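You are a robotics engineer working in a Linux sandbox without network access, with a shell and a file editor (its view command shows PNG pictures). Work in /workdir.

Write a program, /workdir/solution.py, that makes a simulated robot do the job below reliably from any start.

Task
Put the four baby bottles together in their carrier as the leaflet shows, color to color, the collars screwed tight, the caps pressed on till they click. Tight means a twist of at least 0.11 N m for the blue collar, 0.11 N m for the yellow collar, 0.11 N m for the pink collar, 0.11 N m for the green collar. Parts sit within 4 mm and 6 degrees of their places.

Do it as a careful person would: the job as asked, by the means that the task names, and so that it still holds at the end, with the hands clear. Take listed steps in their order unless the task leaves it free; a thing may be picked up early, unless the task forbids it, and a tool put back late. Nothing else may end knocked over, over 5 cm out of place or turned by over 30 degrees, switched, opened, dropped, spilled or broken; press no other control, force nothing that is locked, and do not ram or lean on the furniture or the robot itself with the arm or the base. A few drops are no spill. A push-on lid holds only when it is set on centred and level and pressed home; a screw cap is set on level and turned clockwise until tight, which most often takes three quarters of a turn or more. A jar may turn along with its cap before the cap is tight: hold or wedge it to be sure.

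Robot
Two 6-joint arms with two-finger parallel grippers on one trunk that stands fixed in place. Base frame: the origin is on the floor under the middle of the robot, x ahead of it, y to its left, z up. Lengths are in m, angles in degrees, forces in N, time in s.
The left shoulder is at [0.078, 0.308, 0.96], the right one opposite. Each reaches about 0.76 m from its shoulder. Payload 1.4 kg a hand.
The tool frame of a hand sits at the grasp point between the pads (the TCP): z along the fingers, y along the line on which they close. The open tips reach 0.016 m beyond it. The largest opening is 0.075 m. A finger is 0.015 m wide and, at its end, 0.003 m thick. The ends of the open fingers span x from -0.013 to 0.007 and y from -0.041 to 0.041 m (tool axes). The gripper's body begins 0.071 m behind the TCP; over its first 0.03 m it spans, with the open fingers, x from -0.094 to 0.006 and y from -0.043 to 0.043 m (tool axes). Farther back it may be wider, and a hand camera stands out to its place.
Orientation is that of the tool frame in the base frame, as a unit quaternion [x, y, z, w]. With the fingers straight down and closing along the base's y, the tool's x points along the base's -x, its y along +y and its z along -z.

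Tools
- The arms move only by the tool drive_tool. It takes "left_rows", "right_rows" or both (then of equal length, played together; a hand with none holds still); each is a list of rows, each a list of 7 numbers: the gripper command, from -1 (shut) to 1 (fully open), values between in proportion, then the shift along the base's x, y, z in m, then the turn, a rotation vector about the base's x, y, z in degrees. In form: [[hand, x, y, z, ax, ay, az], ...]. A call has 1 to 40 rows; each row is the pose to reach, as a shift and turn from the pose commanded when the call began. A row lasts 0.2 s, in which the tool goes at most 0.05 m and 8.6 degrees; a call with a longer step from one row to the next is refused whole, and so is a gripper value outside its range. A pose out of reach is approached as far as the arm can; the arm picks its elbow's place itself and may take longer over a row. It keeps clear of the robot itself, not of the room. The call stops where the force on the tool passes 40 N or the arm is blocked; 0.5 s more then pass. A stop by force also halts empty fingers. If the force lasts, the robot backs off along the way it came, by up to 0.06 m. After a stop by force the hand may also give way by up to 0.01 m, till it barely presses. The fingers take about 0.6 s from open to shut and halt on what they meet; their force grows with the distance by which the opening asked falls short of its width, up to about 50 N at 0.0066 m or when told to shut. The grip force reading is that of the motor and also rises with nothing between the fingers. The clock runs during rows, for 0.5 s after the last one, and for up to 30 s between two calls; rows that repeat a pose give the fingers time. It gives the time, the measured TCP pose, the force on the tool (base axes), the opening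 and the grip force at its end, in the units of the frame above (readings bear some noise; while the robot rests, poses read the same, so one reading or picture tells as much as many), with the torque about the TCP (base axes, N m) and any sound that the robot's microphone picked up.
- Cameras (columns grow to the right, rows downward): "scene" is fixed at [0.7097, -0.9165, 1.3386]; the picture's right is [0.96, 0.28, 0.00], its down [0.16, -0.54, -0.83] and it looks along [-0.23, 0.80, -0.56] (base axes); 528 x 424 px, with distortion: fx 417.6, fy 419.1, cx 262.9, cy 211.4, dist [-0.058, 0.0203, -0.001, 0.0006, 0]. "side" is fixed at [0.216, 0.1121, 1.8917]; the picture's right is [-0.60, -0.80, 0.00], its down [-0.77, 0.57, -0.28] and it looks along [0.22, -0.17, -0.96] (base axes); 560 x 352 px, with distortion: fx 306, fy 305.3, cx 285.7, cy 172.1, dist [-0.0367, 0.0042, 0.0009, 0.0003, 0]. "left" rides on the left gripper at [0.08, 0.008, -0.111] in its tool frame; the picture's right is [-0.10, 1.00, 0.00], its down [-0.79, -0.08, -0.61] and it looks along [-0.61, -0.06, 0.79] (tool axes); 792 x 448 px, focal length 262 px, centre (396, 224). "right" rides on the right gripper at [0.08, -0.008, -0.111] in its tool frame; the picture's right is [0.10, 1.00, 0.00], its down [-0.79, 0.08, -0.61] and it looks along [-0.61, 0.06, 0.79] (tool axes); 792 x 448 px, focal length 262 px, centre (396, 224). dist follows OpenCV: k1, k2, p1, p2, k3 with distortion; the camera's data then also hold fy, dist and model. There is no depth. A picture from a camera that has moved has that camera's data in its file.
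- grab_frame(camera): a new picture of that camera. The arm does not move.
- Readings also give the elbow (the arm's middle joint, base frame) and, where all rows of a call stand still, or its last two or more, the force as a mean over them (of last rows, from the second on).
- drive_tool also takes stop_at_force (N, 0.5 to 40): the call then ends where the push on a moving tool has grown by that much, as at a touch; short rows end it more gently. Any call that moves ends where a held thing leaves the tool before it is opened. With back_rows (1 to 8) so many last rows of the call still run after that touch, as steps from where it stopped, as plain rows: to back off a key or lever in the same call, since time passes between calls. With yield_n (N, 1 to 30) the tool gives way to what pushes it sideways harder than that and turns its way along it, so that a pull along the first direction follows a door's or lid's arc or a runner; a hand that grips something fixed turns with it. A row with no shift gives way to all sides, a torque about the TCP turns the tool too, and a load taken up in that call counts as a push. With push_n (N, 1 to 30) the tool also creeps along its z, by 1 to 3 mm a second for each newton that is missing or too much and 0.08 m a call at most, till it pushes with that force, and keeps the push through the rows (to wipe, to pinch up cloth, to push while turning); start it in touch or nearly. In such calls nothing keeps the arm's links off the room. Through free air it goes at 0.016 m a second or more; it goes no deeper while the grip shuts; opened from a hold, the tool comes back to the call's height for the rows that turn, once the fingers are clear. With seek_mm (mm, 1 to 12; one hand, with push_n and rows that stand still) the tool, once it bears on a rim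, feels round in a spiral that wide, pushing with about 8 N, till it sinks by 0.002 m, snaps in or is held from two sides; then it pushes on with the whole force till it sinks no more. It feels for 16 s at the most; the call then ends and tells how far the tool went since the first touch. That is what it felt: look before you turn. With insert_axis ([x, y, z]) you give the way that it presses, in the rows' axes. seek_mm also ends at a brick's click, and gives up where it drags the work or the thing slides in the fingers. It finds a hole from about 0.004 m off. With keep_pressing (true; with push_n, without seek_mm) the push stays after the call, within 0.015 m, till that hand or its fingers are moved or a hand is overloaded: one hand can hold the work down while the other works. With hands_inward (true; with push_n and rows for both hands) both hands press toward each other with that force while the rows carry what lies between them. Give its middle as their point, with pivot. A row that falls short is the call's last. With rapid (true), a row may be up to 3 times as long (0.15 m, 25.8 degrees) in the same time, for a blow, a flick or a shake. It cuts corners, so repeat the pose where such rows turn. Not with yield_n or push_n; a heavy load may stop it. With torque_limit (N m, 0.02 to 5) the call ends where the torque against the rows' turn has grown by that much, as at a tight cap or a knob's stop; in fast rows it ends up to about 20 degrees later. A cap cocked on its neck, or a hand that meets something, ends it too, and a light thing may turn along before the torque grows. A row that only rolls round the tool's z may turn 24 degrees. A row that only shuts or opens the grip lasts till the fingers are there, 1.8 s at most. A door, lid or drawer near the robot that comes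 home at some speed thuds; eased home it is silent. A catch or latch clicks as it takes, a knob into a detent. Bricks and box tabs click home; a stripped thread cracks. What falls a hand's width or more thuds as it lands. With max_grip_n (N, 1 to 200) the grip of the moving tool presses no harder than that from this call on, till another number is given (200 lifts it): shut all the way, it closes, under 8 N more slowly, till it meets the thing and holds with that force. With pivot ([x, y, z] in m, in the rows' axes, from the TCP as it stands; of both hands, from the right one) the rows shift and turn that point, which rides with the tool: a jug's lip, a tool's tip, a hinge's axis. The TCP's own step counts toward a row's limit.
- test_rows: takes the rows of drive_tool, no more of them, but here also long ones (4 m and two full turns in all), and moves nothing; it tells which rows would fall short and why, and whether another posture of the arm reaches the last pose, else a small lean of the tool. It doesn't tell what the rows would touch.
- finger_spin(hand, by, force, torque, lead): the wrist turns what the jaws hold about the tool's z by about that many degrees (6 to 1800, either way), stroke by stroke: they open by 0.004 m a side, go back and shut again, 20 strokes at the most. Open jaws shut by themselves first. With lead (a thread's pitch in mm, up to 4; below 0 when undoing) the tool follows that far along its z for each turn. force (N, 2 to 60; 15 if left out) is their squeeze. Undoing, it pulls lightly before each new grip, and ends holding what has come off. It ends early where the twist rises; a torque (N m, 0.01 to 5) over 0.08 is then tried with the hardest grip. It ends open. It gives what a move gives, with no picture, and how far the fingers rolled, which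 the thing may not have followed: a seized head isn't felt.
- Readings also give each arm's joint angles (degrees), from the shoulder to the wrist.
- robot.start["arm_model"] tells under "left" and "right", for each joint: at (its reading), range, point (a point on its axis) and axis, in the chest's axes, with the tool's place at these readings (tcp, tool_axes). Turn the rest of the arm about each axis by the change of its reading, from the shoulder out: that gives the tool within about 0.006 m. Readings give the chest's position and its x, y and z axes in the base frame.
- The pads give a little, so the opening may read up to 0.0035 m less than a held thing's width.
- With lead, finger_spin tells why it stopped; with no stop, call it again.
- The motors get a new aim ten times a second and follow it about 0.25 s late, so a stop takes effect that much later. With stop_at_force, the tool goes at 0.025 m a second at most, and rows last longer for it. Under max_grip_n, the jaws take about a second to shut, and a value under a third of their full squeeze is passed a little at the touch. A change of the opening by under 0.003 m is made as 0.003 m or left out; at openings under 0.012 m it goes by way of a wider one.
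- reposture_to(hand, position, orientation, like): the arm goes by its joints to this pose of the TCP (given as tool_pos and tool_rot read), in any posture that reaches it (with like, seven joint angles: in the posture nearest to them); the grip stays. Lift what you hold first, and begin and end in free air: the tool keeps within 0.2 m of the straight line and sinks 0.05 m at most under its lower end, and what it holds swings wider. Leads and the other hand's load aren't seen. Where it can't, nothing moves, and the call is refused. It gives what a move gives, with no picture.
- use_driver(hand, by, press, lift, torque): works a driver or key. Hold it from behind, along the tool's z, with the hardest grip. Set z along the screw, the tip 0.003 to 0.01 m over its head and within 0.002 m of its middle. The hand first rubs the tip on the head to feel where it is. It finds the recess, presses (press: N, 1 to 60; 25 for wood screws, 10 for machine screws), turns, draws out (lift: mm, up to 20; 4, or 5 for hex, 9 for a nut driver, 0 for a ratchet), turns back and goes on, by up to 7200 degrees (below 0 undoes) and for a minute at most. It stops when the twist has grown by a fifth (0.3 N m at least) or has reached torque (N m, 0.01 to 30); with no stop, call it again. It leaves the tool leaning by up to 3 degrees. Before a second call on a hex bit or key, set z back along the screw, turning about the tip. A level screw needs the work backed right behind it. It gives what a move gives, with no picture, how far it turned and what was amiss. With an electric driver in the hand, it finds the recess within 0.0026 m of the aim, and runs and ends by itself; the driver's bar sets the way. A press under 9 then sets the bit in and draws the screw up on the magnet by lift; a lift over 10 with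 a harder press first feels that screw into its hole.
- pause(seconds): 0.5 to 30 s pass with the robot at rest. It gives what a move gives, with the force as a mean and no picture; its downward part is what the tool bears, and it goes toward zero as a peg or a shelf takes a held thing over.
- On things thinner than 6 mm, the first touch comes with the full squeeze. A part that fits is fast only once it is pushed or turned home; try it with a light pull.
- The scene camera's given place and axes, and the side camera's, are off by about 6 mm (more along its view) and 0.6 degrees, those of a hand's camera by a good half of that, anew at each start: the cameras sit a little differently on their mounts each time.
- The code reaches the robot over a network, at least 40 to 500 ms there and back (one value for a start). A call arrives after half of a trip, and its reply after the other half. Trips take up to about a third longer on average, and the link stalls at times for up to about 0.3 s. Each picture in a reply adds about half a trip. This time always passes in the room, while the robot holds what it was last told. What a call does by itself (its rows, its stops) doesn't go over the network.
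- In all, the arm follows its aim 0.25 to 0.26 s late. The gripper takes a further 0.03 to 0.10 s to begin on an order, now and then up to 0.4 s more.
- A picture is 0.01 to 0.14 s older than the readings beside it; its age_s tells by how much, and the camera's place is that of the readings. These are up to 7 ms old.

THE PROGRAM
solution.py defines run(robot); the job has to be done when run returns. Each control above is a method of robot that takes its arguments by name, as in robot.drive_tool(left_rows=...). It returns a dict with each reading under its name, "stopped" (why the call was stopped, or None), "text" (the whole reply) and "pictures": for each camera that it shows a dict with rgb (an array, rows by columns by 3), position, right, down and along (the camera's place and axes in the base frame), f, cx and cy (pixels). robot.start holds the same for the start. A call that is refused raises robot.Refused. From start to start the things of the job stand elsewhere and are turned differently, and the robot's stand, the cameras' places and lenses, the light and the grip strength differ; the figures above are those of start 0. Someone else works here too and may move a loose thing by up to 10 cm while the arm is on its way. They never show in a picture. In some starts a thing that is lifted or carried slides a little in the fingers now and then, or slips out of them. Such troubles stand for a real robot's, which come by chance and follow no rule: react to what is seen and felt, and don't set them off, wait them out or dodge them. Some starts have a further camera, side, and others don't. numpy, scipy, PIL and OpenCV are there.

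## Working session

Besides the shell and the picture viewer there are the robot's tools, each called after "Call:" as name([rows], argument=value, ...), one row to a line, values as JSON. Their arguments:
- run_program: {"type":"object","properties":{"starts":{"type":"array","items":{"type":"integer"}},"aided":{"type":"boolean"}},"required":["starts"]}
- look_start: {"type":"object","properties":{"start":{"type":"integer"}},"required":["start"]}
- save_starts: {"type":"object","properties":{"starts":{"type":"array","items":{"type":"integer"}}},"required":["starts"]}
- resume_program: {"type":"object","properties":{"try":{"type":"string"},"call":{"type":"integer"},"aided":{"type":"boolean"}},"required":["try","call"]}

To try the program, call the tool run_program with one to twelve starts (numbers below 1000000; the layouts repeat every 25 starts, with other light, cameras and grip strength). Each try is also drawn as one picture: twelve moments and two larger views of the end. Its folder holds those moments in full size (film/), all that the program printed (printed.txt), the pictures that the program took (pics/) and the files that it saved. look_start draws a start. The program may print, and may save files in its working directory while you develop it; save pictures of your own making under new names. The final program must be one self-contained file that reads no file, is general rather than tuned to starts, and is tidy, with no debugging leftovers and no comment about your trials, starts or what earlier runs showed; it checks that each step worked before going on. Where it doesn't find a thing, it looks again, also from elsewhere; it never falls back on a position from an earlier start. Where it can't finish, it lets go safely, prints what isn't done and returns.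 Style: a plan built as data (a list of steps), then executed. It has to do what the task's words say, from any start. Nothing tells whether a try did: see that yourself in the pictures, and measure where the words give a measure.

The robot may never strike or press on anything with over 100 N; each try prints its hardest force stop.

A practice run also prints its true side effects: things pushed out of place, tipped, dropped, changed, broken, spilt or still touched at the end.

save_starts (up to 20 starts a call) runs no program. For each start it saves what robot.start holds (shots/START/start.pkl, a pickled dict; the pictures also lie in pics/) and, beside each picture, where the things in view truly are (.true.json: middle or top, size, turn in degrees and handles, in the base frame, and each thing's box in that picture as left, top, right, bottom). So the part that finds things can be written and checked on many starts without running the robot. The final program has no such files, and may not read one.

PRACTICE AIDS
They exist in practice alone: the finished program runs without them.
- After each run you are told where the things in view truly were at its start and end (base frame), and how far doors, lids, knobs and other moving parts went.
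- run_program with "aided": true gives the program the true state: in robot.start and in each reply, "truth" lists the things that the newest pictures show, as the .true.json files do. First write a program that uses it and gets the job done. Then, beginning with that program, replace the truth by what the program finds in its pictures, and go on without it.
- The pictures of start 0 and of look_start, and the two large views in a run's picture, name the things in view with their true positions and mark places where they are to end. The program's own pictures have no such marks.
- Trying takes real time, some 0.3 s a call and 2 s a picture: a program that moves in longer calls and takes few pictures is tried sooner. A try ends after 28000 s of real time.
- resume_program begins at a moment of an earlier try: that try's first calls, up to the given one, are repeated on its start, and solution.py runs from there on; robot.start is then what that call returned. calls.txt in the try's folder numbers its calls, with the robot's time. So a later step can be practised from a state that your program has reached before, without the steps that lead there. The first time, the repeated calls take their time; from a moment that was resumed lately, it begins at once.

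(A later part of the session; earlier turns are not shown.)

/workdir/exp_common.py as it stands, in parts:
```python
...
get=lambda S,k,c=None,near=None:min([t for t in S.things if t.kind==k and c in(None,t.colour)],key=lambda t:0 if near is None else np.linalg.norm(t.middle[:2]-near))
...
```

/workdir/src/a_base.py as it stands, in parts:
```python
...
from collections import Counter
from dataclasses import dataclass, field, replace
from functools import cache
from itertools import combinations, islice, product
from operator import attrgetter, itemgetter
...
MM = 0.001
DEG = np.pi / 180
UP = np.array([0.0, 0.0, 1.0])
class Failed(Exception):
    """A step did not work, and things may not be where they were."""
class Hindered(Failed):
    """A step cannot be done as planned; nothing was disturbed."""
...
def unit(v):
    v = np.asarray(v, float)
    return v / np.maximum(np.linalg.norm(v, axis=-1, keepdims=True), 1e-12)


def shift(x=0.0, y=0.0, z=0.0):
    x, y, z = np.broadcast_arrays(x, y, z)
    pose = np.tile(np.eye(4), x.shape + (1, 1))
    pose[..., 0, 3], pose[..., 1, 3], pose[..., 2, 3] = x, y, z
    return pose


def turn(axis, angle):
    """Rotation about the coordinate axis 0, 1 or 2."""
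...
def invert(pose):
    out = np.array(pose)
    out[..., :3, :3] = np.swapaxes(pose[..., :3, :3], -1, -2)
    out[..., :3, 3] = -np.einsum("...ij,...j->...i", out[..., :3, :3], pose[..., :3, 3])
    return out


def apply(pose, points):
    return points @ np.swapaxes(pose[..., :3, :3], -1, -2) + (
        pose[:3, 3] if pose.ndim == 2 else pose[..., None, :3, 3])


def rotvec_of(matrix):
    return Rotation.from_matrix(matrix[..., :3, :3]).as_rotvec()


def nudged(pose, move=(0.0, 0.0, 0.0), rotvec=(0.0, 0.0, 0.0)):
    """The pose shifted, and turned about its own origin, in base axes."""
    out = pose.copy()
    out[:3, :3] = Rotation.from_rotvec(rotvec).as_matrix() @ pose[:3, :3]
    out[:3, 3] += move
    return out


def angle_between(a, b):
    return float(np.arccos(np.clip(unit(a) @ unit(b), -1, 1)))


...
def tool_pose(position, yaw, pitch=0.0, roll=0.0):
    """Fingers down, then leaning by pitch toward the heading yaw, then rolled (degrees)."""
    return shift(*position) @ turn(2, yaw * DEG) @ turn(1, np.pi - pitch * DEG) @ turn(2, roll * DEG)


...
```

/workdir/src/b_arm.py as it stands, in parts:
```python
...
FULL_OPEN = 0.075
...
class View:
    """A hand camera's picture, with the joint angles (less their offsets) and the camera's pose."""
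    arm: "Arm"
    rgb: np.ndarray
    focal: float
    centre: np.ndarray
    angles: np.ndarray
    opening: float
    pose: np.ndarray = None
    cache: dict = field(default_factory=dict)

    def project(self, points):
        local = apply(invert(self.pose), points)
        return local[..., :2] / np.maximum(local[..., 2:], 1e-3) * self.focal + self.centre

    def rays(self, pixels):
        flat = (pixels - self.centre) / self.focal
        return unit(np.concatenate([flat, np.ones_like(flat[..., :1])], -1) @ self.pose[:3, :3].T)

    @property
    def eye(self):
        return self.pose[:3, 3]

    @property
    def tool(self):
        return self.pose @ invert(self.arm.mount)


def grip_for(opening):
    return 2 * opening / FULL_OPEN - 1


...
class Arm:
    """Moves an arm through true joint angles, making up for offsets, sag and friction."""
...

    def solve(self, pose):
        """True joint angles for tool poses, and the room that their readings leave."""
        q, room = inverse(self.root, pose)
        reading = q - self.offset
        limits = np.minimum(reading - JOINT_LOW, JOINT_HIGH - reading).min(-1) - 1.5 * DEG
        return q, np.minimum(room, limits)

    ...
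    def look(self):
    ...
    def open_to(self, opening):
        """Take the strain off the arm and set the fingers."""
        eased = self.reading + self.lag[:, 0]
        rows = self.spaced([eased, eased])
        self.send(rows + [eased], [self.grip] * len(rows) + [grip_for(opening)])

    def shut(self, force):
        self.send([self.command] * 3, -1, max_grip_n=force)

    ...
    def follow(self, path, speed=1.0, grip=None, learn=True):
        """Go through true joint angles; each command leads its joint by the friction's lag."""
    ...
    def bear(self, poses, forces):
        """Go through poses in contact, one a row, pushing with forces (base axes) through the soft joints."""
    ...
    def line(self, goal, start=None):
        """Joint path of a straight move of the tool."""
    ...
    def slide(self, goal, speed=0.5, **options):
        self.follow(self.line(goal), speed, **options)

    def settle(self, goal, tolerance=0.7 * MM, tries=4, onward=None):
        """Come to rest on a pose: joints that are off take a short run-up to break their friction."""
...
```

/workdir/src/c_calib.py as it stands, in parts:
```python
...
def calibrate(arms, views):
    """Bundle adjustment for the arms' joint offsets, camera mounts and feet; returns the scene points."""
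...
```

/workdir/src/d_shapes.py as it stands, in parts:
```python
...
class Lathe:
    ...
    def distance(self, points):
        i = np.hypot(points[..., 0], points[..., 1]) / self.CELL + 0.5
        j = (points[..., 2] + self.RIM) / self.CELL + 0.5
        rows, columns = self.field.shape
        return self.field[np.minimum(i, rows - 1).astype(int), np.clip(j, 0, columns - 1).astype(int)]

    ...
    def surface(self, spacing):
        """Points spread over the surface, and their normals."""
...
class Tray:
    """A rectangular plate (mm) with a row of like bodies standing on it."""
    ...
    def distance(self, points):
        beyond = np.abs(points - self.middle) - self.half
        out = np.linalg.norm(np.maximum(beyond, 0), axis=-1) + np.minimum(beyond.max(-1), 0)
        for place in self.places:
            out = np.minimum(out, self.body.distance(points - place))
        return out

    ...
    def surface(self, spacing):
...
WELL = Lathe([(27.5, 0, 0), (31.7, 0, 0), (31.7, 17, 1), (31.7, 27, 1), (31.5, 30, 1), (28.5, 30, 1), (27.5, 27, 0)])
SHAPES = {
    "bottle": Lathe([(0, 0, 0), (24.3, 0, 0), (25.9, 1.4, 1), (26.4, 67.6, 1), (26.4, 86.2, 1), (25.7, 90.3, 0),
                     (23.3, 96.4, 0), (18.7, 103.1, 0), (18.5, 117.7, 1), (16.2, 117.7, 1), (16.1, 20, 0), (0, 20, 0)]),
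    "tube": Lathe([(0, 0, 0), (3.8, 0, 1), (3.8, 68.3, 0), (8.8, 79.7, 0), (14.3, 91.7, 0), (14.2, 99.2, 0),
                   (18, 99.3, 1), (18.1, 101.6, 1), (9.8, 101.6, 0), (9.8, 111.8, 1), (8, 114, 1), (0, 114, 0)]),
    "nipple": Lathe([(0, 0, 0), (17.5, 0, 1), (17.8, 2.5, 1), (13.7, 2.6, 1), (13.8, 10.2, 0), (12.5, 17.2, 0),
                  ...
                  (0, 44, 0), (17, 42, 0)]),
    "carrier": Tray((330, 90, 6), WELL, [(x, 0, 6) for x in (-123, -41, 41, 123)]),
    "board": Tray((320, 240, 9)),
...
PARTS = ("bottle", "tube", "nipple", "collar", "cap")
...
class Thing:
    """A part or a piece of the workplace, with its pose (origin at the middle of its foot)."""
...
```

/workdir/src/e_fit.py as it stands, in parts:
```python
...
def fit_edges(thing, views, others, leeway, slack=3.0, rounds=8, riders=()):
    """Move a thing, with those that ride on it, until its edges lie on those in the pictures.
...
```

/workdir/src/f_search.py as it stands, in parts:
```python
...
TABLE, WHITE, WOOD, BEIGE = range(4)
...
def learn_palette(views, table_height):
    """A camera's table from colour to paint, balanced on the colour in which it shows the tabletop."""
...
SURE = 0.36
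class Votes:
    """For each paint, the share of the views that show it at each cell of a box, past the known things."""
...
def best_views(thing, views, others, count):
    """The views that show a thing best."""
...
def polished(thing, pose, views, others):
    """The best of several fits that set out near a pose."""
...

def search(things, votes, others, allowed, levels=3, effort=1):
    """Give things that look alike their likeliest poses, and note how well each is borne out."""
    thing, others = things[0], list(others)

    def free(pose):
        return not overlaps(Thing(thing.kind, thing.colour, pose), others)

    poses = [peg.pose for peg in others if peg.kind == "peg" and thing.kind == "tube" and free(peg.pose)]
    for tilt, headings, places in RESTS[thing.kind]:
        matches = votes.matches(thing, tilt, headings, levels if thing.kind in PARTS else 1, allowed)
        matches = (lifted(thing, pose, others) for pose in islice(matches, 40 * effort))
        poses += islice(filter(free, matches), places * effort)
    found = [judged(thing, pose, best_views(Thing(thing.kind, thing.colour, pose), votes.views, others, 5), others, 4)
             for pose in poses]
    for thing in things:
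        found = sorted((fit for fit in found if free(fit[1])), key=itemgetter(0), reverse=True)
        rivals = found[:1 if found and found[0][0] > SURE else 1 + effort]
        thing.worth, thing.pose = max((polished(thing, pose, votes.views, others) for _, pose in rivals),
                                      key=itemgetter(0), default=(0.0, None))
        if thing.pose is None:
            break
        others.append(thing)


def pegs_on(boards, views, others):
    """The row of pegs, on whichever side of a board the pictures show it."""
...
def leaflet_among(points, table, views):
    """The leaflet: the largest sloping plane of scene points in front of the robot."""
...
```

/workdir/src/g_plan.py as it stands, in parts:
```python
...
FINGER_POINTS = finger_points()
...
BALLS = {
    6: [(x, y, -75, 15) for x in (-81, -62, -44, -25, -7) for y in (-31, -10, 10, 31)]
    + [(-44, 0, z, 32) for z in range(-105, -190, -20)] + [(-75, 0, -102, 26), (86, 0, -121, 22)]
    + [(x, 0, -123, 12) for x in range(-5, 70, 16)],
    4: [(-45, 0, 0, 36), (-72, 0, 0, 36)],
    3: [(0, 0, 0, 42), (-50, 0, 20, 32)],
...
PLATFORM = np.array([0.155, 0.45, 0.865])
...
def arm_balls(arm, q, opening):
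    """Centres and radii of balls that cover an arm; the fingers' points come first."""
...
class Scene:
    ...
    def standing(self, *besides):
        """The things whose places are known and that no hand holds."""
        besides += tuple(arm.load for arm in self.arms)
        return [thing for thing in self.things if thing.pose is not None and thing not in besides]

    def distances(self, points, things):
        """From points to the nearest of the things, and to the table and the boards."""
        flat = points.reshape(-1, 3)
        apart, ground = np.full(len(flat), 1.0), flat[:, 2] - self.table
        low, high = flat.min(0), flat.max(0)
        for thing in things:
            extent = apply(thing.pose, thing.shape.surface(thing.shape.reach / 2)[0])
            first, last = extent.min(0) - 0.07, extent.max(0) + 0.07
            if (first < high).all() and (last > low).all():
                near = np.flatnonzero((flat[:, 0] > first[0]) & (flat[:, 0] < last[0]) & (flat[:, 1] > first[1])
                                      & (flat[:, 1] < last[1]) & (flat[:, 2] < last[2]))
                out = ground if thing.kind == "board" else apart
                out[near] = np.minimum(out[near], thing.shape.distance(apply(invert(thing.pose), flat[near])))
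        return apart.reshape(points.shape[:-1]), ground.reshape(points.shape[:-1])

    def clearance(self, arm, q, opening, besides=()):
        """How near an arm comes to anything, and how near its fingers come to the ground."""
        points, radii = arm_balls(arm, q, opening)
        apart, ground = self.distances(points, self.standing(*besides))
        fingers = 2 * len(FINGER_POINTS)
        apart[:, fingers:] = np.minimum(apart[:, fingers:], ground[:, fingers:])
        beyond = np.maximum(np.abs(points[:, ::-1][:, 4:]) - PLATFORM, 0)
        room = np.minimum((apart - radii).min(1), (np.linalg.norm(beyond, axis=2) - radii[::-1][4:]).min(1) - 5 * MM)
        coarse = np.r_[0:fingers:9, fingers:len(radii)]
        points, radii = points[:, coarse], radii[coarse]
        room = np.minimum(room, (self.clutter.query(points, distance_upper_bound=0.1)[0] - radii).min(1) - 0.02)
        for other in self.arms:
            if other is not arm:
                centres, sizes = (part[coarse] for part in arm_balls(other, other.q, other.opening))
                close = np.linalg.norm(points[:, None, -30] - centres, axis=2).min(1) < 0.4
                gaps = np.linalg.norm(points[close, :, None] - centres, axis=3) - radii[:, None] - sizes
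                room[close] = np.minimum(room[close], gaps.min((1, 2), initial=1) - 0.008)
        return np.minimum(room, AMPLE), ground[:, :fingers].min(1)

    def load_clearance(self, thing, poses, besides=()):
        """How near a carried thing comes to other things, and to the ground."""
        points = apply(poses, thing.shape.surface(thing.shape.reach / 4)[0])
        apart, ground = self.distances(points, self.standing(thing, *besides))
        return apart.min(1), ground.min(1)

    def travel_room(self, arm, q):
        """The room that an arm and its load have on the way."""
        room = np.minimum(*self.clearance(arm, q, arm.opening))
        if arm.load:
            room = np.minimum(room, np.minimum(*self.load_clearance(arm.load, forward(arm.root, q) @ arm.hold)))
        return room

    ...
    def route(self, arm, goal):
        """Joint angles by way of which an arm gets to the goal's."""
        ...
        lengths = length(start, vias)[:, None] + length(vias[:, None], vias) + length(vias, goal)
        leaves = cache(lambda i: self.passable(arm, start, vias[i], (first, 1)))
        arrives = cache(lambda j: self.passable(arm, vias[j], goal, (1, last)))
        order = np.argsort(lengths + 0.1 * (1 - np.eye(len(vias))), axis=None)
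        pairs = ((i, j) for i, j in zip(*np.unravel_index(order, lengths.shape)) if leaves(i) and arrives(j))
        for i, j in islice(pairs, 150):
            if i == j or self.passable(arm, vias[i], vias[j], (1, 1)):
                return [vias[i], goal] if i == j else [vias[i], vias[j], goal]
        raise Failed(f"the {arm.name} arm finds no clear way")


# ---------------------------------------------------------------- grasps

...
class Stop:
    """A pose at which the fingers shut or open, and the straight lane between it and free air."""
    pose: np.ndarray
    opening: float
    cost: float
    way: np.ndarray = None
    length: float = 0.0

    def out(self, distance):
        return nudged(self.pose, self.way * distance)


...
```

```bash
cd /workdir; python - <<'E'
def sub(f,a,b,n=1):
    s=open(f).read(); assert s.count(a)>=1,(f,a); open(f,'w').write(s.replace(a,b) if n==0 else s.replace(a,b,n))
sub('src/a_base.py','from itertools import combinations, islice, product','from itertools import combinations, groupby, islice, product')
sub('src/b_arm.py','''    def solve(self, pose):''','''    @property
    def parked(self):
        return self.solve(tool_pose((0.25, 0.42 * self.side, 0.98), 15 * self.side))[0]

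    def solve(self, pose):''')
sub('src/d_shapes.py','''    "carrier": Tray(''','''    "well": WELL,
    "carrier": Tray(''')
f='src/f_search.py'
sub(f,'def search(things, votes, others, allowed, levels=3, effort=1):','def search(things, votes, others, allowed, hints, effort):')
sub(f,'''    poses = [peg.pose for peg in others if peg.kind == "peg" and thing.kind == "tube" and free(peg.pose)]
''','''    poses = list(filter(free, hints))
''')
sub(f,'levels if thing.kind in PARTS else 1','3 if thing.kind in PARTS else 1')
f='src/g_plan.py'
s=open(f).read()
s=s[:s.index('# ---------------------------------------------------------------- grasps')].rstrip('\n')+'\n'
open(f,'w').write(s)
sub(f,'''    def distances(self, points, things):
        """From points to the nearest of the things, and to the table and the boards."""''','''    def distances(self, points, things, base=()):
        """From points to the nearest of the things, and to the ground: table, boards and the things of base."""''')
sub(f,'''out = ground if thing.kind == "board" else apart''','''out = ground if thing.kind == "board" or thing in base else apart''')
sub(f,'''    def clearance(self, arm, q, opening, besides=()):
        """How near an arm comes to anything, and how near its fingers come to the ground."""
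        points, radii = arm_balls(arm, q, opening)
        apart, ground = self.distances(points, self.standing(*besides))''','''    def clearance(self, arm, q, opening, part=None, base=()):
        """How near an arm comes to anything but its part, and how near its fingers come to the ground.

        The other arm is taken to be parked."""
        points, radii = arm_balls(arm, q, opening)
        apart, ground = self.distances(points, self.standing(part), base)''')
sub(f,'arm_balls(other, other.q, other.opening)','arm_balls(other, other.parked, FULL_OPEN)')
sub(f,'''    def load_clearance(self, thing, poses, besides=()):
        """How near a carried thing comes to other things, and to the ground."""
        points = apply(poses, thing.shape.surface(thing.shape.reach / 4)[0])
        apart, ground = self.distances(points, self.standing(thing, *besides))''','''    def load_clearance(self, thing, poses, base=()):
        """How near a carried thing comes to other things, and to the ground."""
        points = apply(poses, thing.shape.surface(min(thing.shape.reach / 4, 0.016))[0])
        apart, ground = self.distances(points, self.standing(thing), base)''')
sub(f,'raise Failed(f"the {arm.name} arm finds no clear way")','raise Hindered(f"the {arm.name} arm finds no clear way")')
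E
cat > src/h_moves.py <<'E'


# ---------------------------------------------------------------- grasps

# Where the fingers take each kind: its width there, the lowest and the highest reach of the tips (mm), a cost.
ZONES = {"bottle": ((52.8, 66, 84, 0), (52.8, 44, 60, 0.1), (52.8, 12, 30, 1.5), (37, 105, 117, 0.6)),
         "tube": ((19.6, 103.3, 113, 0), (36.2, 94, 106, 0.8), (7.6, 45, 62, 2.5)),
         "nipple": ((27.4, 4.5, 17, 0), (10.6, 30, 41, 1.5)),
         "collar": ((48.8, 2.5, 16, 0),),
         "cap": ((46, 16, 40, 0),),
         "well": ((63.4, 5, 26, 0),)}
SPINS = turn(2, np.arange(0, 360, 10) * DEG)
GAPS = (0.008, 0.0045)
HAND_BALLS = np.array(BALLS[6]) * MM


@dataclass
class Grasp:
    """The tool's pose in the axes of the thing that it holds, the thing's width there, and a cost."""
    pose: np.ndarray
    width: float
    cost: float = 0.0


def leaning(lean, height):
    """The tool astride a round thing's axis, leaning from it (degrees), with the tips' middle at a height."""
    return shift(8 * MM * np.sin(lean * DEG), 0, height) @ turn(1, np.pi - lean * DEG) @ shift(-0.4 * MM, 0, -16.5 * MM)


@cache
def grasps_of(kind):
    """The grasps at which the hand touches a thing with its pads alone."""
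    shape, grasps = SHAPES[kind], []
    if kind == "carrier":
        fingers = np.concatenate([(FINGER_POINTS + [0, FULL_OPEN / 2, 0]) * [1, side, 1] for side in (-1, 1)])
        grasps = [Grasp(shift(*place) @ spin @ grasp.pose, grasp.width, grasp.cost + 12 * abs(place[0]))
                  for place, spin, grasp in product(shape.places, SPINS, grasps_of("well")) if grasp.pose[2, 2] < -0.75]
        return [grasp for grasp in grasps if shape.distance(apply(grasp.pose, fingers)).min() > 3.5 * MM]
    for (width, low, high, cost), lean in product(ZONES[kind], np.r_[-172.5:181:7.5]):
        corner = 5.9 * abs(np.sin(lean * DEG))
        pose = leaning(lean, (low + corner if abs(lean) <= 90 else high - corner) * MM)
        pad = np.stack(np.meshgrid(np.arange(-54, 7, 1.5), width / 2, np.arange(-38, 17, 1.5)), -1).reshape(-1, 3)
        pad = pad[pad[:, 0] > np.interp(pad[:, 2], (-38, -12, 16.5), (-54, -30, -5.5))] * MM
        if (shape.distance(apply(pose, pad)).min() > -0.6 * MM
                and (shape.distance(apply(pose, HAND_BALLS[:, :3])) - HAND_BALLS[:, 3]).min() > 5 * MM):
            grasps.append(Grasp(pose, width * MM, cost + 0.5 * (min(abs(lean), 90) / 45) ** 2 + 0.3 * (lean < 0)))
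    return grasps


def spun(kind, pose):
    """The poses that are the same to a thing: a round part may be turned about its axis."""
    if kind not in PARTS:
        return pose[None]
    return pose @ turn(2, np.arctan2(-pose[2, 1], -pose[2, 0]) * (abs(pose[2, 2]) < 0.9999)) @ SPINS


@dataclass
class Spot:
    """Where a thing lies or is to go: a pose on a base (or in the room), and how deep it sits there."""
    offset: np.ndarray
    base: list = ()
    depth: float = 0.03

    @property
    def pose(self):
        return self.base[0].pose @ self.offset if self.base else self.offset


@dataclass
class Stop:
    """A pose at which the fingers shut or open, and the straight lane between it and free air."""
    pose: np.ndarray
    opening: float
    cost: float
    lane: np.ndarray = None

    @property
    def hover(self):
        return nudged(self.pose, self.lane)


@dataclass
class Move:
    """How an arm takes a thing, and what it costs to bring it to a spot."""
    arm: Arm
    thing: Thing
    grasp: Grasp
    stop: Stop
    cost: float


def reach_costs(scene, arm, poses):
    """Joint angles for tool poses and how awkward they are; endless if out of reach or in the table."""
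    q, room = arm.solve(poses)
    lowest = (poses[..., 2, :3] @ HAND_BALLS[:, :3].T - HAND_BALLS[:, 3]).min(-1) + poses[..., 2, 3]
    cost = (2 * (1 - np.minimum(room / (10 * DEG), 1)) ** 2 + 6 * poses[..., 2, 1] ** 2
            + 0.15 * (q[..., 4] ** 2 + 0.4 * q[..., 5] ** 2))
    fit = (room > 1 * DEG) & (np.abs(poses[..., 2, 1]) < 0.55) & (poses[..., 2, 2] < 0.1) & (lowest > scene.table)
    return q, np.where(fit, cost, np.inf)


def reach_table(scene, kind, pose):
    """For each arm and grasp, the least that it costs to hold a thing at a pose."""
    tools = spun(kind, pose) @ np.array([grasp.pose for grasp in grasps_of(kind)])[:, None]
    return np.array([reach_costs(scene, arm, tools)[1].min(1) for arm in scene.arms])


def stops_at(scene, arm, thing, spot, grasp, margin):
    """The ways to hold a thing at a spot with one grasp, cheapest first; their lanes are not yet tried."""
    poses = spun(thing.kind, spot.pose) @ grasp.pose
    q, costs = reach_costs(scene, arm, poses)
    fit, stops = np.isfinite(costs), []
    for k, gap in enumerate(GAPS):
        if fit.any():
            opening = min(grasp.width + 2 * gap, FULL_OPEN)
            clear, ground = scene.clearance(arm, q[fit], opening, thing, spot.base)
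            cost = costs[fit] + 3 * (1 - np.minimum(clear / 0.014, 1)) ** 2 + 0.6 * k
            good = (clear > margin) & (ground > min(margin, 1.2 * MM))
            stops += [Stop(tool, opening, value) for tool, value in zip(poses[fit][good], cost[good])]
            fit[fit] = (clear < 0.011) & (clear > margin - 4 * MM) | (ground < 1.2 * MM) & (ground > -2 * MM)
    return sorted(stops, key=attrgetter("cost"))


def with_lane(scene, arm, thing, spot, stops, margin):
    """The first of the stops with a lane that is clear for the open hand and for the thing, or None."""
    steps, pose = np.arange(0, 0.19, 0.008), spot.pose
    for stop in stops[:6]:
        inward = unit((arm.root[:3, 3] - stop.pose[:3, 3]) * [1, 1, 0])
        for way in [pose[:3, 2]] if spot.base else [UP, unit(UP + 0.35 * inward), unit(UP - stop.pose[:3, 2])]:
            moves = shift(*np.outer(way, steps))
            q, room = arm.solve(moves @ stop.pose)
            clear, ground = scene.clearance(arm, q, stop.opening, thing, spot.base)
            load, below = scene.load_clearance(thing, moves @ pose, spot.base)
            good = (room > 0.5 * DEG) & (clear > margin) & (load > min(load[0], 3 * MM) + min(margin, 0) - 1.2 * MM)
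            points, radii = arm_balls(arm, q, stop.opening)
            own = (thing.shape.distance(apply(invert(pose), points)) - radii).min(1)
            free = np.min([clear, ground, load, below, own], 0)
            ends = np.flatnonzero(np.logical_and.accumulate(good) & (steps >= spot.depth) & (free > 0.008))
            if len(ends):
                return replace(stop, lane=way * steps[ends[np.argmax(np.minimum(free[ends], 0.02) - 0.1 * steps[ends])]])
    return None


def stop_at(scene, arm, thing, spot, grasp, margin):
    return with_lane(scene, arm, thing, spot, stops_at(scene, arm, thing, spot, grasp, margin), margin)


def cheapest_move(scene, things, goal, margin):
    """The cheapest way to bring one of some like things to a spot with a single grasp, or None."""
    kind = things[0].kind
    grasps = grasps_of(kind)
    ends = reach_table(scene, kind, goal.pose)
    bounds = np.array([reach_table(scene, kind, thing.pose) for thing in things]) + ends + [g.cost for g in grasps]
    best, limit, evaluated = None, np.inf, 0
    for t, a, g in zip(*np.unravel_index(np.argsort(bounds, axis=None), bounds.shape)):
        evaluated += best is not None
        if bounds[t, a, g] >= limit - 0.15 or evaluated > 60:
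            break
        thing, arm, grasp = things[t], scene.arms[a], grasps[g]
        start = scene.spot_of(thing)
        picks = stops_at(scene, arm, thing, start, grasp, margin)
        if picks and grasp.cost + picks[0].cost + ends[a, g] < limit:
            places = stops_at(scene, arm, thing, goal, grasp, margin)
            if places and grasp.cost + picks[0].cost + places[0].cost < limit:
                pick = with_lane(scene, arm, thing, start, picks, margin)
                place = pick and with_lane(scene, arm, thing, goal, places, margin)
                if place and grasp.cost + pick.cost + place.cost < limit:
                    limit = grasp.cost + pick.cost + place.cost
                    best = Move(arm, thing, grasp, pick, limit)
    return best


# ---------------------------------------------------------------- places to put things down

LYING = {"bottle": 90, "tube": 81.9, "nipple": 108.6, "collar": 90, "cap": 93.4}


def reaches(scene, points):
    """How far points lie from the nearer and from the farther shoulder, seen from above."""
    return np.sort([np.linalg.norm(points[..., :2] - arm.root[:2, 3], axis=-1) for arm in scene.arms], axis=0)


def resting_spots(scene, thing):
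    """Spots with room around them at which a part can stand or lie, each with a cost."""
    if thing.kind == "carrier":
        return carrier_spots(scene, thing)
    parts, edges = scene.floor_room(thing)
    near, far = reaches(scene, scene.floor)
    tilts = [(LYING[thing.kind], np.arange(12) * 30 * DEG, thing.shape.reach, 0.5)]
    tilts += [(0, [0], thing.shape.radius, 0)] * (thing.kind != "tube")
    spots = []
    for tilt, headings, radius, extra in tilts:
        cost = (extra + 2 * np.maximum(1 - (parts - radius) / 0.05, 0) ** 2 + 20 * (near - 0.37) ** 2
                + 15 * np.maximum(far - 0.48, 0) ** 2 + 0.5 * np.maximum(1 - (edges - radius) / 0.03, 0) ** 2)
        cost[(parts < radius + 0.01) | (edges < radius + 0.004)] = np.inf
        for _ in range(10):
            cell = np.unravel_index(cost.argmin(), cost.shape)
            if np.isfinite(cost[cell]):
                poses = shift(*scene.floor[cell]) @ turn(2, headings) @ turn(1, tilt * DEG) @ shift(*-thing.shape.middle)
                spots += [(cost[cell], Spot(nudged(pose, -scene.height_of(thing, pose) * UP))) for pose in poses]
                cost[np.linalg.norm(scene.floor - scene.floor[cell], axis=2) < 0.07] = np.inf
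    return sorted(spots, key=itemgetter(0))


def carrier_costs(scene, carrier, poses):
    """How awkward the work is with the carrier at these poses."""
    wells = apply(poses, carrier.shape.places)
    near, far = reaches(scene, wells)
    parts = scene.on_floor(scene.floor_room(carrier)[0], wells)
    return (600 * np.maximum(near - 0.41, 0) ** 2 + 300 * np.maximum(0.28 - near, 0) ** 2
            + 30 * np.maximum(far - 0.48, 0) ** 2 + np.maximum(1 - (parts - 0.045) / 0.06, 0) ** 2).sum(-1)


def carrier_spots(scene, carrier):
    """Free spots on the table for the carrier, each with a cost."""
    x, y, spin = np.meshgrid(np.arange(0.26, 0.6, 0.008), np.arange(-0.25, 0.25, 0.008), np.arange(-120, 121, 6) * DEG)
    poses = (shift(x, y, scene.table) @ turn(2, spin + np.arctan2(*carrier.pose[1::-1, 0]))).reshape(-1, 4, 4)
    costs = 0.2 * np.abs(spin).ravel() + np.linalg.norm(poses[:, :2, 3] - carrier.pose[:2, 3], axis=1)
    room = np.minimum(*scene.floor_room(carrier, boards=True))
    for point in np.r_[carrier.shape.places, carrier.shape.rim[::3]]:
        free = scene.on_floor(room, apply(poses, point[None])[:, 0]) > 0.011
        poses, costs = poses[free], costs[free]
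    costs += carrier_costs(scene, carrier, poses)
    spots = []
    while len(spots) < 16 and np.isfinite(costs).any():
        best = costs.argmin()
        spots.append((costs[best], Spot(poses[best])))
        costs[np.linalg.norm(poses[:, :2, 3] - poses[best, :2, 3], axis=1)
              + 0.12 * np.linalg.norm(poses[:, :2, 0] - poses[best, :2, 0], axis=1) < 0.035] = np.inf
    return spots


def shunts(scene, thing, goal, margin):
    """Moves of a part to resting spots, with what it will then cost to reach the goal; likeliest first."""
    grasps = np.array([grasp.cost for grasp in grasps_of(thing.kind)])
    first, last = (reach_table(scene, thing.kind, pose) + grasps for pose in (thing.pose, goal.pose))
    options = []
    for cost, spot in resting_spots(scene, thing):
        between = reach_table(scene, thing.kind, spot.pose)
        options.append((cost + (first + between).min() + min((between + last).min(), 20), spot))
    for bound, spot in sorted(options, key=itemgetter(0))[:40]:
        move = cheapest_move(scene, [thing], spot, margin) if np.isfinite(bound) else None
        if move:
            before, thing.pose = thing.pose, spot.pose
            onward = cheapest_move(scene, [thing], goal, margin)
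            thing.pose = before
            yield move, spot, onward.cost if onward else np.inf
E
cat > src/i_world.py <<'E'


# ---------------------------------------------------------------- the workplace

TABLE_HEIGHT = 0.74
SEARCH_BOX = np.array([[0.12, -0.66, TABLE_HEIGHT], [0.86, 0.86, TABLE_HEIGHT + 0.136]])
SEARCH_ORDER = (("carrier", "cap"), ("board", "bottle"), ("collar", "tube"), ("nipple",))
PLAIN = {"tube": "teal", "nipple": "beige"}
# Over the bottle's foot (mm): where each part comes to rest, and where it ends once it is screwed or pressed home.
SEATS = {"bottle": (0, 0), "tube": (18.4, 18.4), "nipple": (120, 120), "collar": (113, 107), "cap": (122, 120)}
# How far over its seat a part is clear of the others, and how far over it the last look is taken (mm).
DEPTHS = {"bottle": (34, 34), "tube": (107, 32), "nipple": (20, 19), "collar": (57, 15), "cap": (48, 12)}
WELL_FLOOR = 4 * MM
SEEN = 0.33


class Workplace(Scene):
    """Knows where the things are, and keeps that up to date from pictures."""

    def __init__(self, arms):
        super().__init__(arms, TABLE_HEIGHT)
        self.carrier, self.boards = Thing("carrier", "white"), [Thing("board", "wood"), Thing("board", "wood")]
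        self.parts = [Thing(kind, PLAIN.get(kind, colour)) for kind in PARTS for colour in COLOURS]
        self.things = [self.carrier, *self.boards, *self.parts]
        self.stacks, self.fast = {colour: [] for colour in COLOURS}, set()
        self.floor = self.tabletop = None

    def seat(self, kind, colour, home=False):
        """Where a part goes in the bottle of a colour."""
        below, depth = self.stacks[colour][:PARTS.index(kind)], DEPTHS[kind][0] * MM
        if kind == "bottle":
            return Spot(shift(*self.carrier.shape.places[COLOURS.index(colour)] + WELL_FLOOR * UP), [self.carrier], depth)
        return Spot(shift(z=SEATS[kind][home] * MM), below + [self.carrier], depth)

    def spot_of(self, thing):
        """Where a thing lies: in the open, or on one of the bottles."""
        for stack in self.stacks.values():
            if stack and thing not in stack and np.hypot(*(thing.middle - stack[0].middle)[:2]) < 0.02:
                return Spot(invert(stack[0].pose) @ thing.pose, stack + [self.carrier])
        return Spot(thing.pose)

    def loose(self, kind, colour):
        """The parts that could go into the bottle of a colour next."""
        return [part for part in self.parts if part.kind == kind and part.colour == PLAIN.get(kind, colour)
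                and not any(part in stack for stack in self.stacks.values())]

    def riders(self, thing):
        if thing is self.carrier:
            return [part for stack in self.stacks.values() for part in stack]
        return next((stack[1:] for stack in self.stacks.values() if stack[:1] == [thing]), [])

    def move(self, thing, pose):
        motion = pose @ invert(thing.pose)
        for member in [thing, *self.riders(thing)]:
            member.pose = motion @ member.pose

    def height_of(self, thing, pose):
        """How far a thing at a pose would float over the table or a board."""
        points = apply(pose, thing.shape.surface(3 * MM)[0])
        ground = np.full(len(points), self.table)
        for board in self.boards:
            if board.pose is not None:
                over = (np.abs(apply(invert(board.pose), points)[:, :2]) < board.shape.half[:2] - 2 * MM).all(1)
                ground[over] += 2 * board.shape.half[2]
        return (points[:, 2] - ground).min()

    def grounded(self, thing):
        """A thing's pose, set straight if it nearly stands and set down if it nearly rests."""
        pose, middle = thing.pose, shift(*thing.shape.middle)
        if thing.tilt < 3.5 * DEG:
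            pose = nudged(pose @ middle, rotvec=np.cross(pose[:3, 2], UP)) @ invert(middle)
        height = self.height_of(thing, pose) if thing.kind in PARTS else pose[2, 3] - self.table
        return nudged(pose, -height * UP) if abs(height) < 5 * MM else pose

    def on_floor(self, picture, points):
        """The values of a map of the floor at points."""
        cells = np.round((points[..., :2] - self.floor[0, 0, :2]) / Votes.CELL).astype(int)
        return picture[cells[..., 1].clip(0, picture.shape[0] - 1), cells[..., 0].clip(0, picture.shape[1] - 1)]

    def floor_room(self, mover, boards=False):
        """Maps of the distance to the nearest thing, and to the nearest edge of the table or a board."""
        things, edges = np.ones_like(self.tabletop), cv2.erode(self.tabletop, np.ones((5, 5)))
        things[(self.floor[..., :2] < PLATFORM[:2] + 0.03).all(-1)] = 0
        for thing in self.standing(mover, *self.riders(mover)):
            points = apply(thing.pose, thing.shape.surface(6 * MM)[0])
            outline = cv2.convexHull(np.round((points - self.floor[0, 0])[:, :2] / Votes.CELL).astype(np.int32))
            if thing.kind == "board":
                cv2.drawContours(edges, [outline], 0, 0, cv2.FILLED if boards else 1)
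            else:
                cv2.fillConvexPoly(things, outline, 0)
        return [cv2.distanceTransform(free, cv2.DIST_L2, 5) * Votes.CELL for free in (things, edges)]

    def learn_room(self, views, points):
        """Note the tabletop, the leaflet and whatever else stands about, from the first survey."""
        for arm in self.arms:
            arm.palette = learn_palette([view for view in views if view.arm is arm], self.table)
        votes = Votes(views, SEARCH_BOX[0], SEARCH_BOX[1] - 0.132 * UP)
        bare = cv2.morphologyEx(np.uint8(votes.share[TABLE, 0] > 55), cv2.MORPH_OPEN, np.ones((4, 4)))
        self.floor = votes.floor
        self.tabletop = cv2.fillConvexPoly(np.zeros_like(bare), cv2.convexHull(cv2.findNonZero(bare)), 1)
        self.locate(views)
        self.things.append(leaflet_among(points, self.table, views))
        apart, ground = self.distances(points, self.standing())
        for arm in self.arms:
            apart = np.minimum(apart, KDTree(arm_balls(arm, arm.parked, FULL_OPEN)[0]).query(points)[0] - 0.06)
        points = points[(apart > 0.025) & (ground > 0.02) & (points[:, 0] > PLATFORM[0] + 0.03)]
        crowded = KDTree(points).query_ball_point(points, 0.05, return_length=True) >= 4
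        self.clutter = KDTree(np.r_[points[crowded], np.zeros((1, 3))])

    def hints(self, thing):
        """Poses off the ground at which a part may be."""
        pegs = [peg.pose for peg in self.standing() if peg.kind == "peg" and thing.kind == "tube"]
        return pegs + [self.seat(thing.kind, colour).pose for colour, stack in self.stacks.items()
                       if PARTS[len(stack):][:1] == (thing.kind,) and self.carrier.pose is not None]

    def find(self, things, votes, effort):
        """Search for things that look alike; those that are not borne out stay lost."""
        allowed = cv2.dilate(self.tabletop, np.ones((11, 11))) > 0
        trials = [replace(thing) for thing in things]
        search(trials, votes, self.standing(*things, *self.riders(things[0])), allowed, self.hints(things[0]), effort)
        for thing, trial in zip(things, trials):
            if trial.pose is not None and trial.worth > (SURE if thing.kind in PARTS and effort == 1 else 0.2):
                thing.pose = trial.pose if thing.pose is None else thing.pose
                self.move(thing, self.grounded(trial))

    def locate(self, views):
        """Search the views for the things whose places are not known."""
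        for effort, kinds in product((1, 3), SEARCH_ORDER):
            lost = [thing for thing in self.things if thing.pose is None and thing.kind in kinds]
            votes = Votes(views, *SEARCH_BOX, self.standing()) if lost else None
            for _, alike in groupby(lost, key=str):
                alike = list(alike)
                self.find(alike, votes, effort)
                if alike[0].kind == "board" and alike[0].pose is not None:
                    self.things = [thing for thing in self.things if thing.kind != "peg"]
                    self.things += pegs_on([b for b in self.boards if b.pose is not None], views, self.standing())

    def review(self, views):
        """Check the known things against new views, and search for those that are gone."""
        if self.carrier.pose is not None:
            worth, pose = polished(self.carrier, self.carrier.pose, views, self.standing())
            if worth > 0.2:
                self.move(self.carrier, self.grounded(replace(self.carrier, pose=pose)))
            else:
                self.find([self.carrier], Votes(views, *SEARCH_BOX), 3)
        for colour, stack in self.stacks.items():
            while stack and not self.sits(stack[-1], colour, views):
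                self.fast.discard(stack.pop())
        for thing in self.standing(self.carrier, *self.riders(self.carrier)):
            if thing.kind in (*PARTS, "board"):
                worth, thing.pose = polished(thing, thing.pose, views, self.standing())
                thing.pose = self.grounded(thing) if worth > (0.3 if thing.kind in PARTS else 0.2) else None
        self.locate(views)

    def fit(self, thing, views, leeway, moves):
        """The best fit of a thing with its riders; if the first is poor, more set out from other poses."""
        others = self.standing() + [arm.load for arm in self.arms if arm.load]
        riders, middle, best = self.riders(thing), shift(*thing.shape.middle), None
        others = [other for other in others if other is not thing and other not in riders]
        for move in [np.zeros(6), *moves]:
            motion = nudged(thing.pose @ middle, move[:3], move[3:]) @ invert(thing.pose @ middle)
            members = [replace(member, pose=motion @ member.pose) for member in [thing, *riders]]
            fit = fit_edges(members[0], views, others, leeway, 4, 9, members[1:])
            fit.support *= fit.edges / (fit.edges + 8)
            if best is None or fit.support > best.support + 0.04:
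                best = fit
            if best.support > 0.5:
                break
        return best

    def sight(self, thing, view):
        """Correct a standing thing's pose from a near view."""
        tilt = (0.3 if thing.tilt < DEG else 2.5) * DEG
        leeway = [2.5 * MM, 2.5 * MM, 1 * MM, tilt, tilt, 2.5 * DEG]
        moves = [[size * np.cos(angle), size * np.sin(angle), 0, 0, 0, 0]
                 for size in (3.5 * MM, 7 * MM) for angle in np.arange(6) * 60 * DEG + 150 * size]
        fit = self.fit(thing, [view], leeway, moves)
        if fit.support < SEEN:
            raise Failed(f"the {thing} is not where it was")
        self.move(thing, fit.pose)

    def sight_load(self, arm, view):
        """Correct how a hand holds its load, which may have slid or swung between the pads."""
        axes = np.kron(np.eye(2), view.tool[:3, :3])
        leeway = axes @ np.diag([3 * MM, 1 * MM, 3 * MM, 2 * DEG, 6 * DEG, 2 * DEG]) ** 2 @ axes.T
        arm.load.pose = view.tool @ arm.hold
        lever = apply(arm.hold, arm.load.shape.middle)
        slips = np.random.default_rng(0).normal(0, np.linspace(0.5, 2, 30)[:, None] * [3 * MM, 3 * MM, 7 * DEG])
        moves = [axes @ np.r_[[x, 0, z] + np.cross([0, swing, 0], lever), 0, swing, 0] for x, z, swing in slips]
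        fit = self.fit(arm.load, [view], leeway, moves)
        if fit.support < SEEN:
            raise Failed(f"the {arm.load} does not show in the fingers as it should")
        arm.load.pose, arm.hold = fit.pose, invert(view.tool) @ fit.pose

    def sits(self, part, colour, views):
        """Whether the views show a part on its seat; if so, it is taken to be just there."""
        seat = self.seat(part.kind, colour, part in self.fast).pose
        trial = replace(part, pose=seat)
        others = self.standing(part)
        views = best_views(trial, views, others, 6)
        fit = fit_edges(trial, views, others, [2 * MM] * 3 + [3 * DEG] * 3, 3, 9)
        miss = apply(invert(seat) @ fit.pose, part.shape.middle) - part.shape.middle
        if fit.support < SEEN or np.abs(miss).max() > 3 * MM or angle_between(fit.pose[:3, 2], seat[:3, 2]) > 5 * DEG:
            return False
        part.pose = nudged(seat, seat[:3, :3] @ miss * [1, 1, 0]) if part.kind == "bottle" else seat
        return True
E
cat > src/j_skills.py <<'E'


# ---------------------------------------------------------------- skills

# For the left arm (the right one mirrors them): the tool's position, heading, lean and roll.
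SURVEY = (((0.30, 0.47, 0.95), 25, 0, 25), ((0.28, 0.51, 0.96), -25, 0, -35), ((0.42, 0.51, 1.06), 65, 25, 80),
          ((0.24, 0.30, 1.00), -20, 30, 95), ((0.34, 0.08, 0.97), -40, 40, 65), ((0.37, 0.21, 0.97), -100, 45, -30),
          ((0.42, 0.01, 0.96), -90, 20, -10), ((0.49, 0.31, 0.96), -30, 45, -30), ((0.46, 0.01, 1.02), -10, 25, -45),
          ((0.45, 0.05, 0.96), -5, 40, -30), ((0.31, 0.14, 0.98), -15, 45, -85), ((0.44, 0.35, 0.95), 5, 0, -65),
          ((0.42, 0.57, 0.96), 25, 10, -30), ((0.44, 0.58, 0.95), 0, 35, -5))
SQUEEZE = {"carrier": 45, "bottle": 15, "tube": 12, "nipple": 6, "collar": 15, "cap": 12}
MARGINS = np.array([4, 4, 2, 0.5, -1.5, -3]) * MM
THREAD = 720 * DEG
TIGHT = 0.135


class Hands:
    """What the arms can do with the things. Only one arm at a time is away from its parking place."""

    def __init__(self, robot):
        self.arms = [Arm(robot, name) for name in ("left", "right")]
        self.world = Workplace(self.arms)
        self.out, self.margin, self.surveys = None, MARGINS[0], 0

    def park(self):
        if self.out:
            self.out.follow(self.world.route(self.out, self.out.parked))
            self.out = None

    def travel(self, arm, pose, opening=None):
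        if self.out is not arm:
            self.park()
        q, room = arm.solve(pose)
        if room < -1 * DEG:
            raise Hindered(f"a pose is out of the {arm.name} arm's reach")
        path, self.out = self.world.route(arm, q), arm
        arm.follow(path, grip=None if opening is None else grip_for(opening))

    def survey(self):
        """Pictures of the whole table from both hands, each time from somewhat other places."""
        views, random = [], np.random.default_rng(self.surveys)
        for arm in sorted(self.arms, key=lambda arm: arm is not self.out):
            for (x, y, z), yaw, pitch, roll in SURVEY:
                pose = tool_pose((x, y * arm.side, z), yaw * arm.side, pitch, roll * arm.side)
                other = nudged(pose, random.uniform([-0.03, -0.04, 0], [0.02, 0.04, 0.02]), random.normal(0, 8 * DEG) * UP)
                with suppress(Hindered):
                    self.travel(arm, other if self.surveys and arm.solve(other)[1] > 0 else pose, FULL_OPEN)
                    views.append(arm.look())
        self.park()
        self.surveys += 1
        return views

    def get_ready(self):
        """Calibrate the arms and find the things."""
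        for arm in self.arms:
            arm.follow([arm.parked])
        views = self.survey()
        self.world.learn_room(views, calibrate(self.arms, views))

    def recover(self):
        """After a mishap: get clear, put down what is held, and look the table over."""
        arm = self.out
        if arm and arm.load and (arm.opening < 3 * MM or arm.opening < arm.width - 12 * MM):
            arm.load.pose, arm.load = None, None
        if arm:
            self.back_off(arm)
        if arm and arm.load:
            self.set_aside(arm)
        self.world.review(self.survey())

    def back_off(self, arm):
        """Raise the hand till it has room; empty fingers open first."""
        if not arm.load and arm.grip < 0:
            arm.open_to(min(arm.opening + 0.012, FULL_OPEN))
        poses = shift(z=np.arange(0, 0.15, 0.01)) @ arm.pose
        q, room = arm.solve(poses)
        reached = np.logical_and.accumulate(np.r_[True, room[1:] > 0])
        top = np.minimum(self.world.travel_room(arm, q[reached]), 0.015).argmax()
        if top:
            arm.follow(q[1:top + 1], 0.4)

    def take(self, move):
        """Look at a thing from close by, grip it and lift it."""
        arm, thing, stop, world = move.arm, move.thing, move.stop, self.world
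        self.travel(arm, stop.hover, stop.opening)
        planned = thing.pose @ shift(*thing.shape.middle)
        world.sight(thing, arm.look())
        seen = thing.pose @ shift(*thing.shape.middle)
        pose = seen @ invert(planned) @ stop.pose
        if np.linalg.norm(pose[:3, 3] - stop.pose[:3, 3]) > 5 * MM or angle_between(seen[:3, 2], planned[:3, 2]) > 6 * DEG:
            world.move(thing, world.grounded(thing))
            raise Hindered(f"the {thing} lies a little differently")
        way = unit(stop.lane)
        arm.follow(arm.line(nudged(pose, stop.lane)) + arm.line(nudged(pose, 0.012 * way), nudged(pose, stop.lane)), 0.45)
        arm.slide(pose, 0.15)
        arm.shut(SQUEEZE[thing.kind])
        if arm.opening < 3 * MM:
            raise Failed(f"the fingers missed the {thing}")
        arm.load, arm.width, arm.hold = thing, move.grasp.width, invert(arm.pose) @ pose @ invert(stop.pose) @ planned
        arm.hold = arm.hold @ shift(*-thing.shape.middle)
        arm.hold[1, 3] = (invert(stop.pose) @ planned @ shift(*-thing.shape.middle))[1, 3]
        arm.slide(nudged(pose, stop.lane), 0.4)
        world.sight_load(arm, arm.look())

    def aim(self, arm, spot):
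        """Look at the load and at what it goes onto."""
        view = arm.look()
        self.world.sight_load(arm, view)
        if spot.base:
            self.world.sight(spot.base[0], view)

    def lay(self, arm, spot):
        """Bring the load over a spot, set it down there, let go and draw back."""
        thing = arm.load
        for _ in range(3):
            grasp = Grasp(invert(arm.hold), arm.width)
            stop = next(filter(None, (stop_at(self.world, arm, thing, spot, grasp, margin)
                                      for margin in (self.margin, self.margin - 2 * MM))), None)
            if stop is None:
                raise Hindered(f"the {thing} cannot be set down as it is held")
            spin = invert(spot.pose) @ stop.pose @ arm.hold
            self.travel(arm, stop.hover)
            self.aim(arm, spot)
            change = invert(stop.pose) @ spot.pose @ spin @ invert(arm.hold)
            if np.linalg.norm(change[:3, 3]) < 5 * MM and np.linalg.norm(rotvec_of(change)) < 4 * DEG:
                break
        way = unit(stop.lane)

        def tool(height):
            return nudged(spot.pose @ spin @ invert(arm.hold), way * height)

        top = np.linalg.norm(stop.lane)
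        entry = min(top, DEPTHS[thing.kind][1] * MM) if spot.base else 0.01
        arm.follow(arm.line(tool(top)) + arm.line(tool(entry), tool(top)), 0.35)
        if spot.base:
            self.insert(arm, spot, tool, entry)
        else:
            arm.slide(tool(-2 * MM), 0.12, learn=False)
        pose = arm.pose
        arm.open_to(stop.opening)
        thing.pose, arm.load = spot.pose @ spin, None
        arm.slide(nudged(pose, stop.lane), 0.4)

    def insert(self, arm, spot, tool, entry):
        """Lower the load onto its seat, stirring it a little where it catches."""
        def seated():
            return (invert(spot.pose) @ arm.pose @ arm.hold)[2, 3] < 2.2 * MM

        for _ in range(3):
            self.aim(arm, spot)
            arm.settle(tool(entry), tries=2, onward=tool(0))
            arm.slide(tool(-4 * MM), 0.12, learn=False)
            for radius in (1.5 * MM, 3 * MM):
                if not seated():
                    circle = shift(*radius * np.array([np.cos(STIR), np.sin(STIR)])) @ tool(-5 * MM)
                    arm.follow(arm.solve(np.r_[circle, [tool(-5 * MM)]])[0], 0.04, learn=False)
            if seated():
                return
            arm.slide(tool(entry), 0.25, learn=False)
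        raise Failed(f"the {arm.load} does not go onto its seat")

    def set_aside(self, arm):
        """Put the load down wherever there is room."""
        thing = arm.load
        for margin in MARGINS[1::2]:
            for _, spot in resting_spots(self.world, thing):
                if stop_at(self.world, arm, thing, spot, Grasp(invert(arm.hold), arm.width), margin):
                    self.margin = margin
                    return self.lay(arm, spot)
        raise Failed(f"there is no room to put down the {thing}")

    def shunt(self, move, spot):
        """Put a thing down somewhere else, and see how it came to rest."""
        self.take(move)
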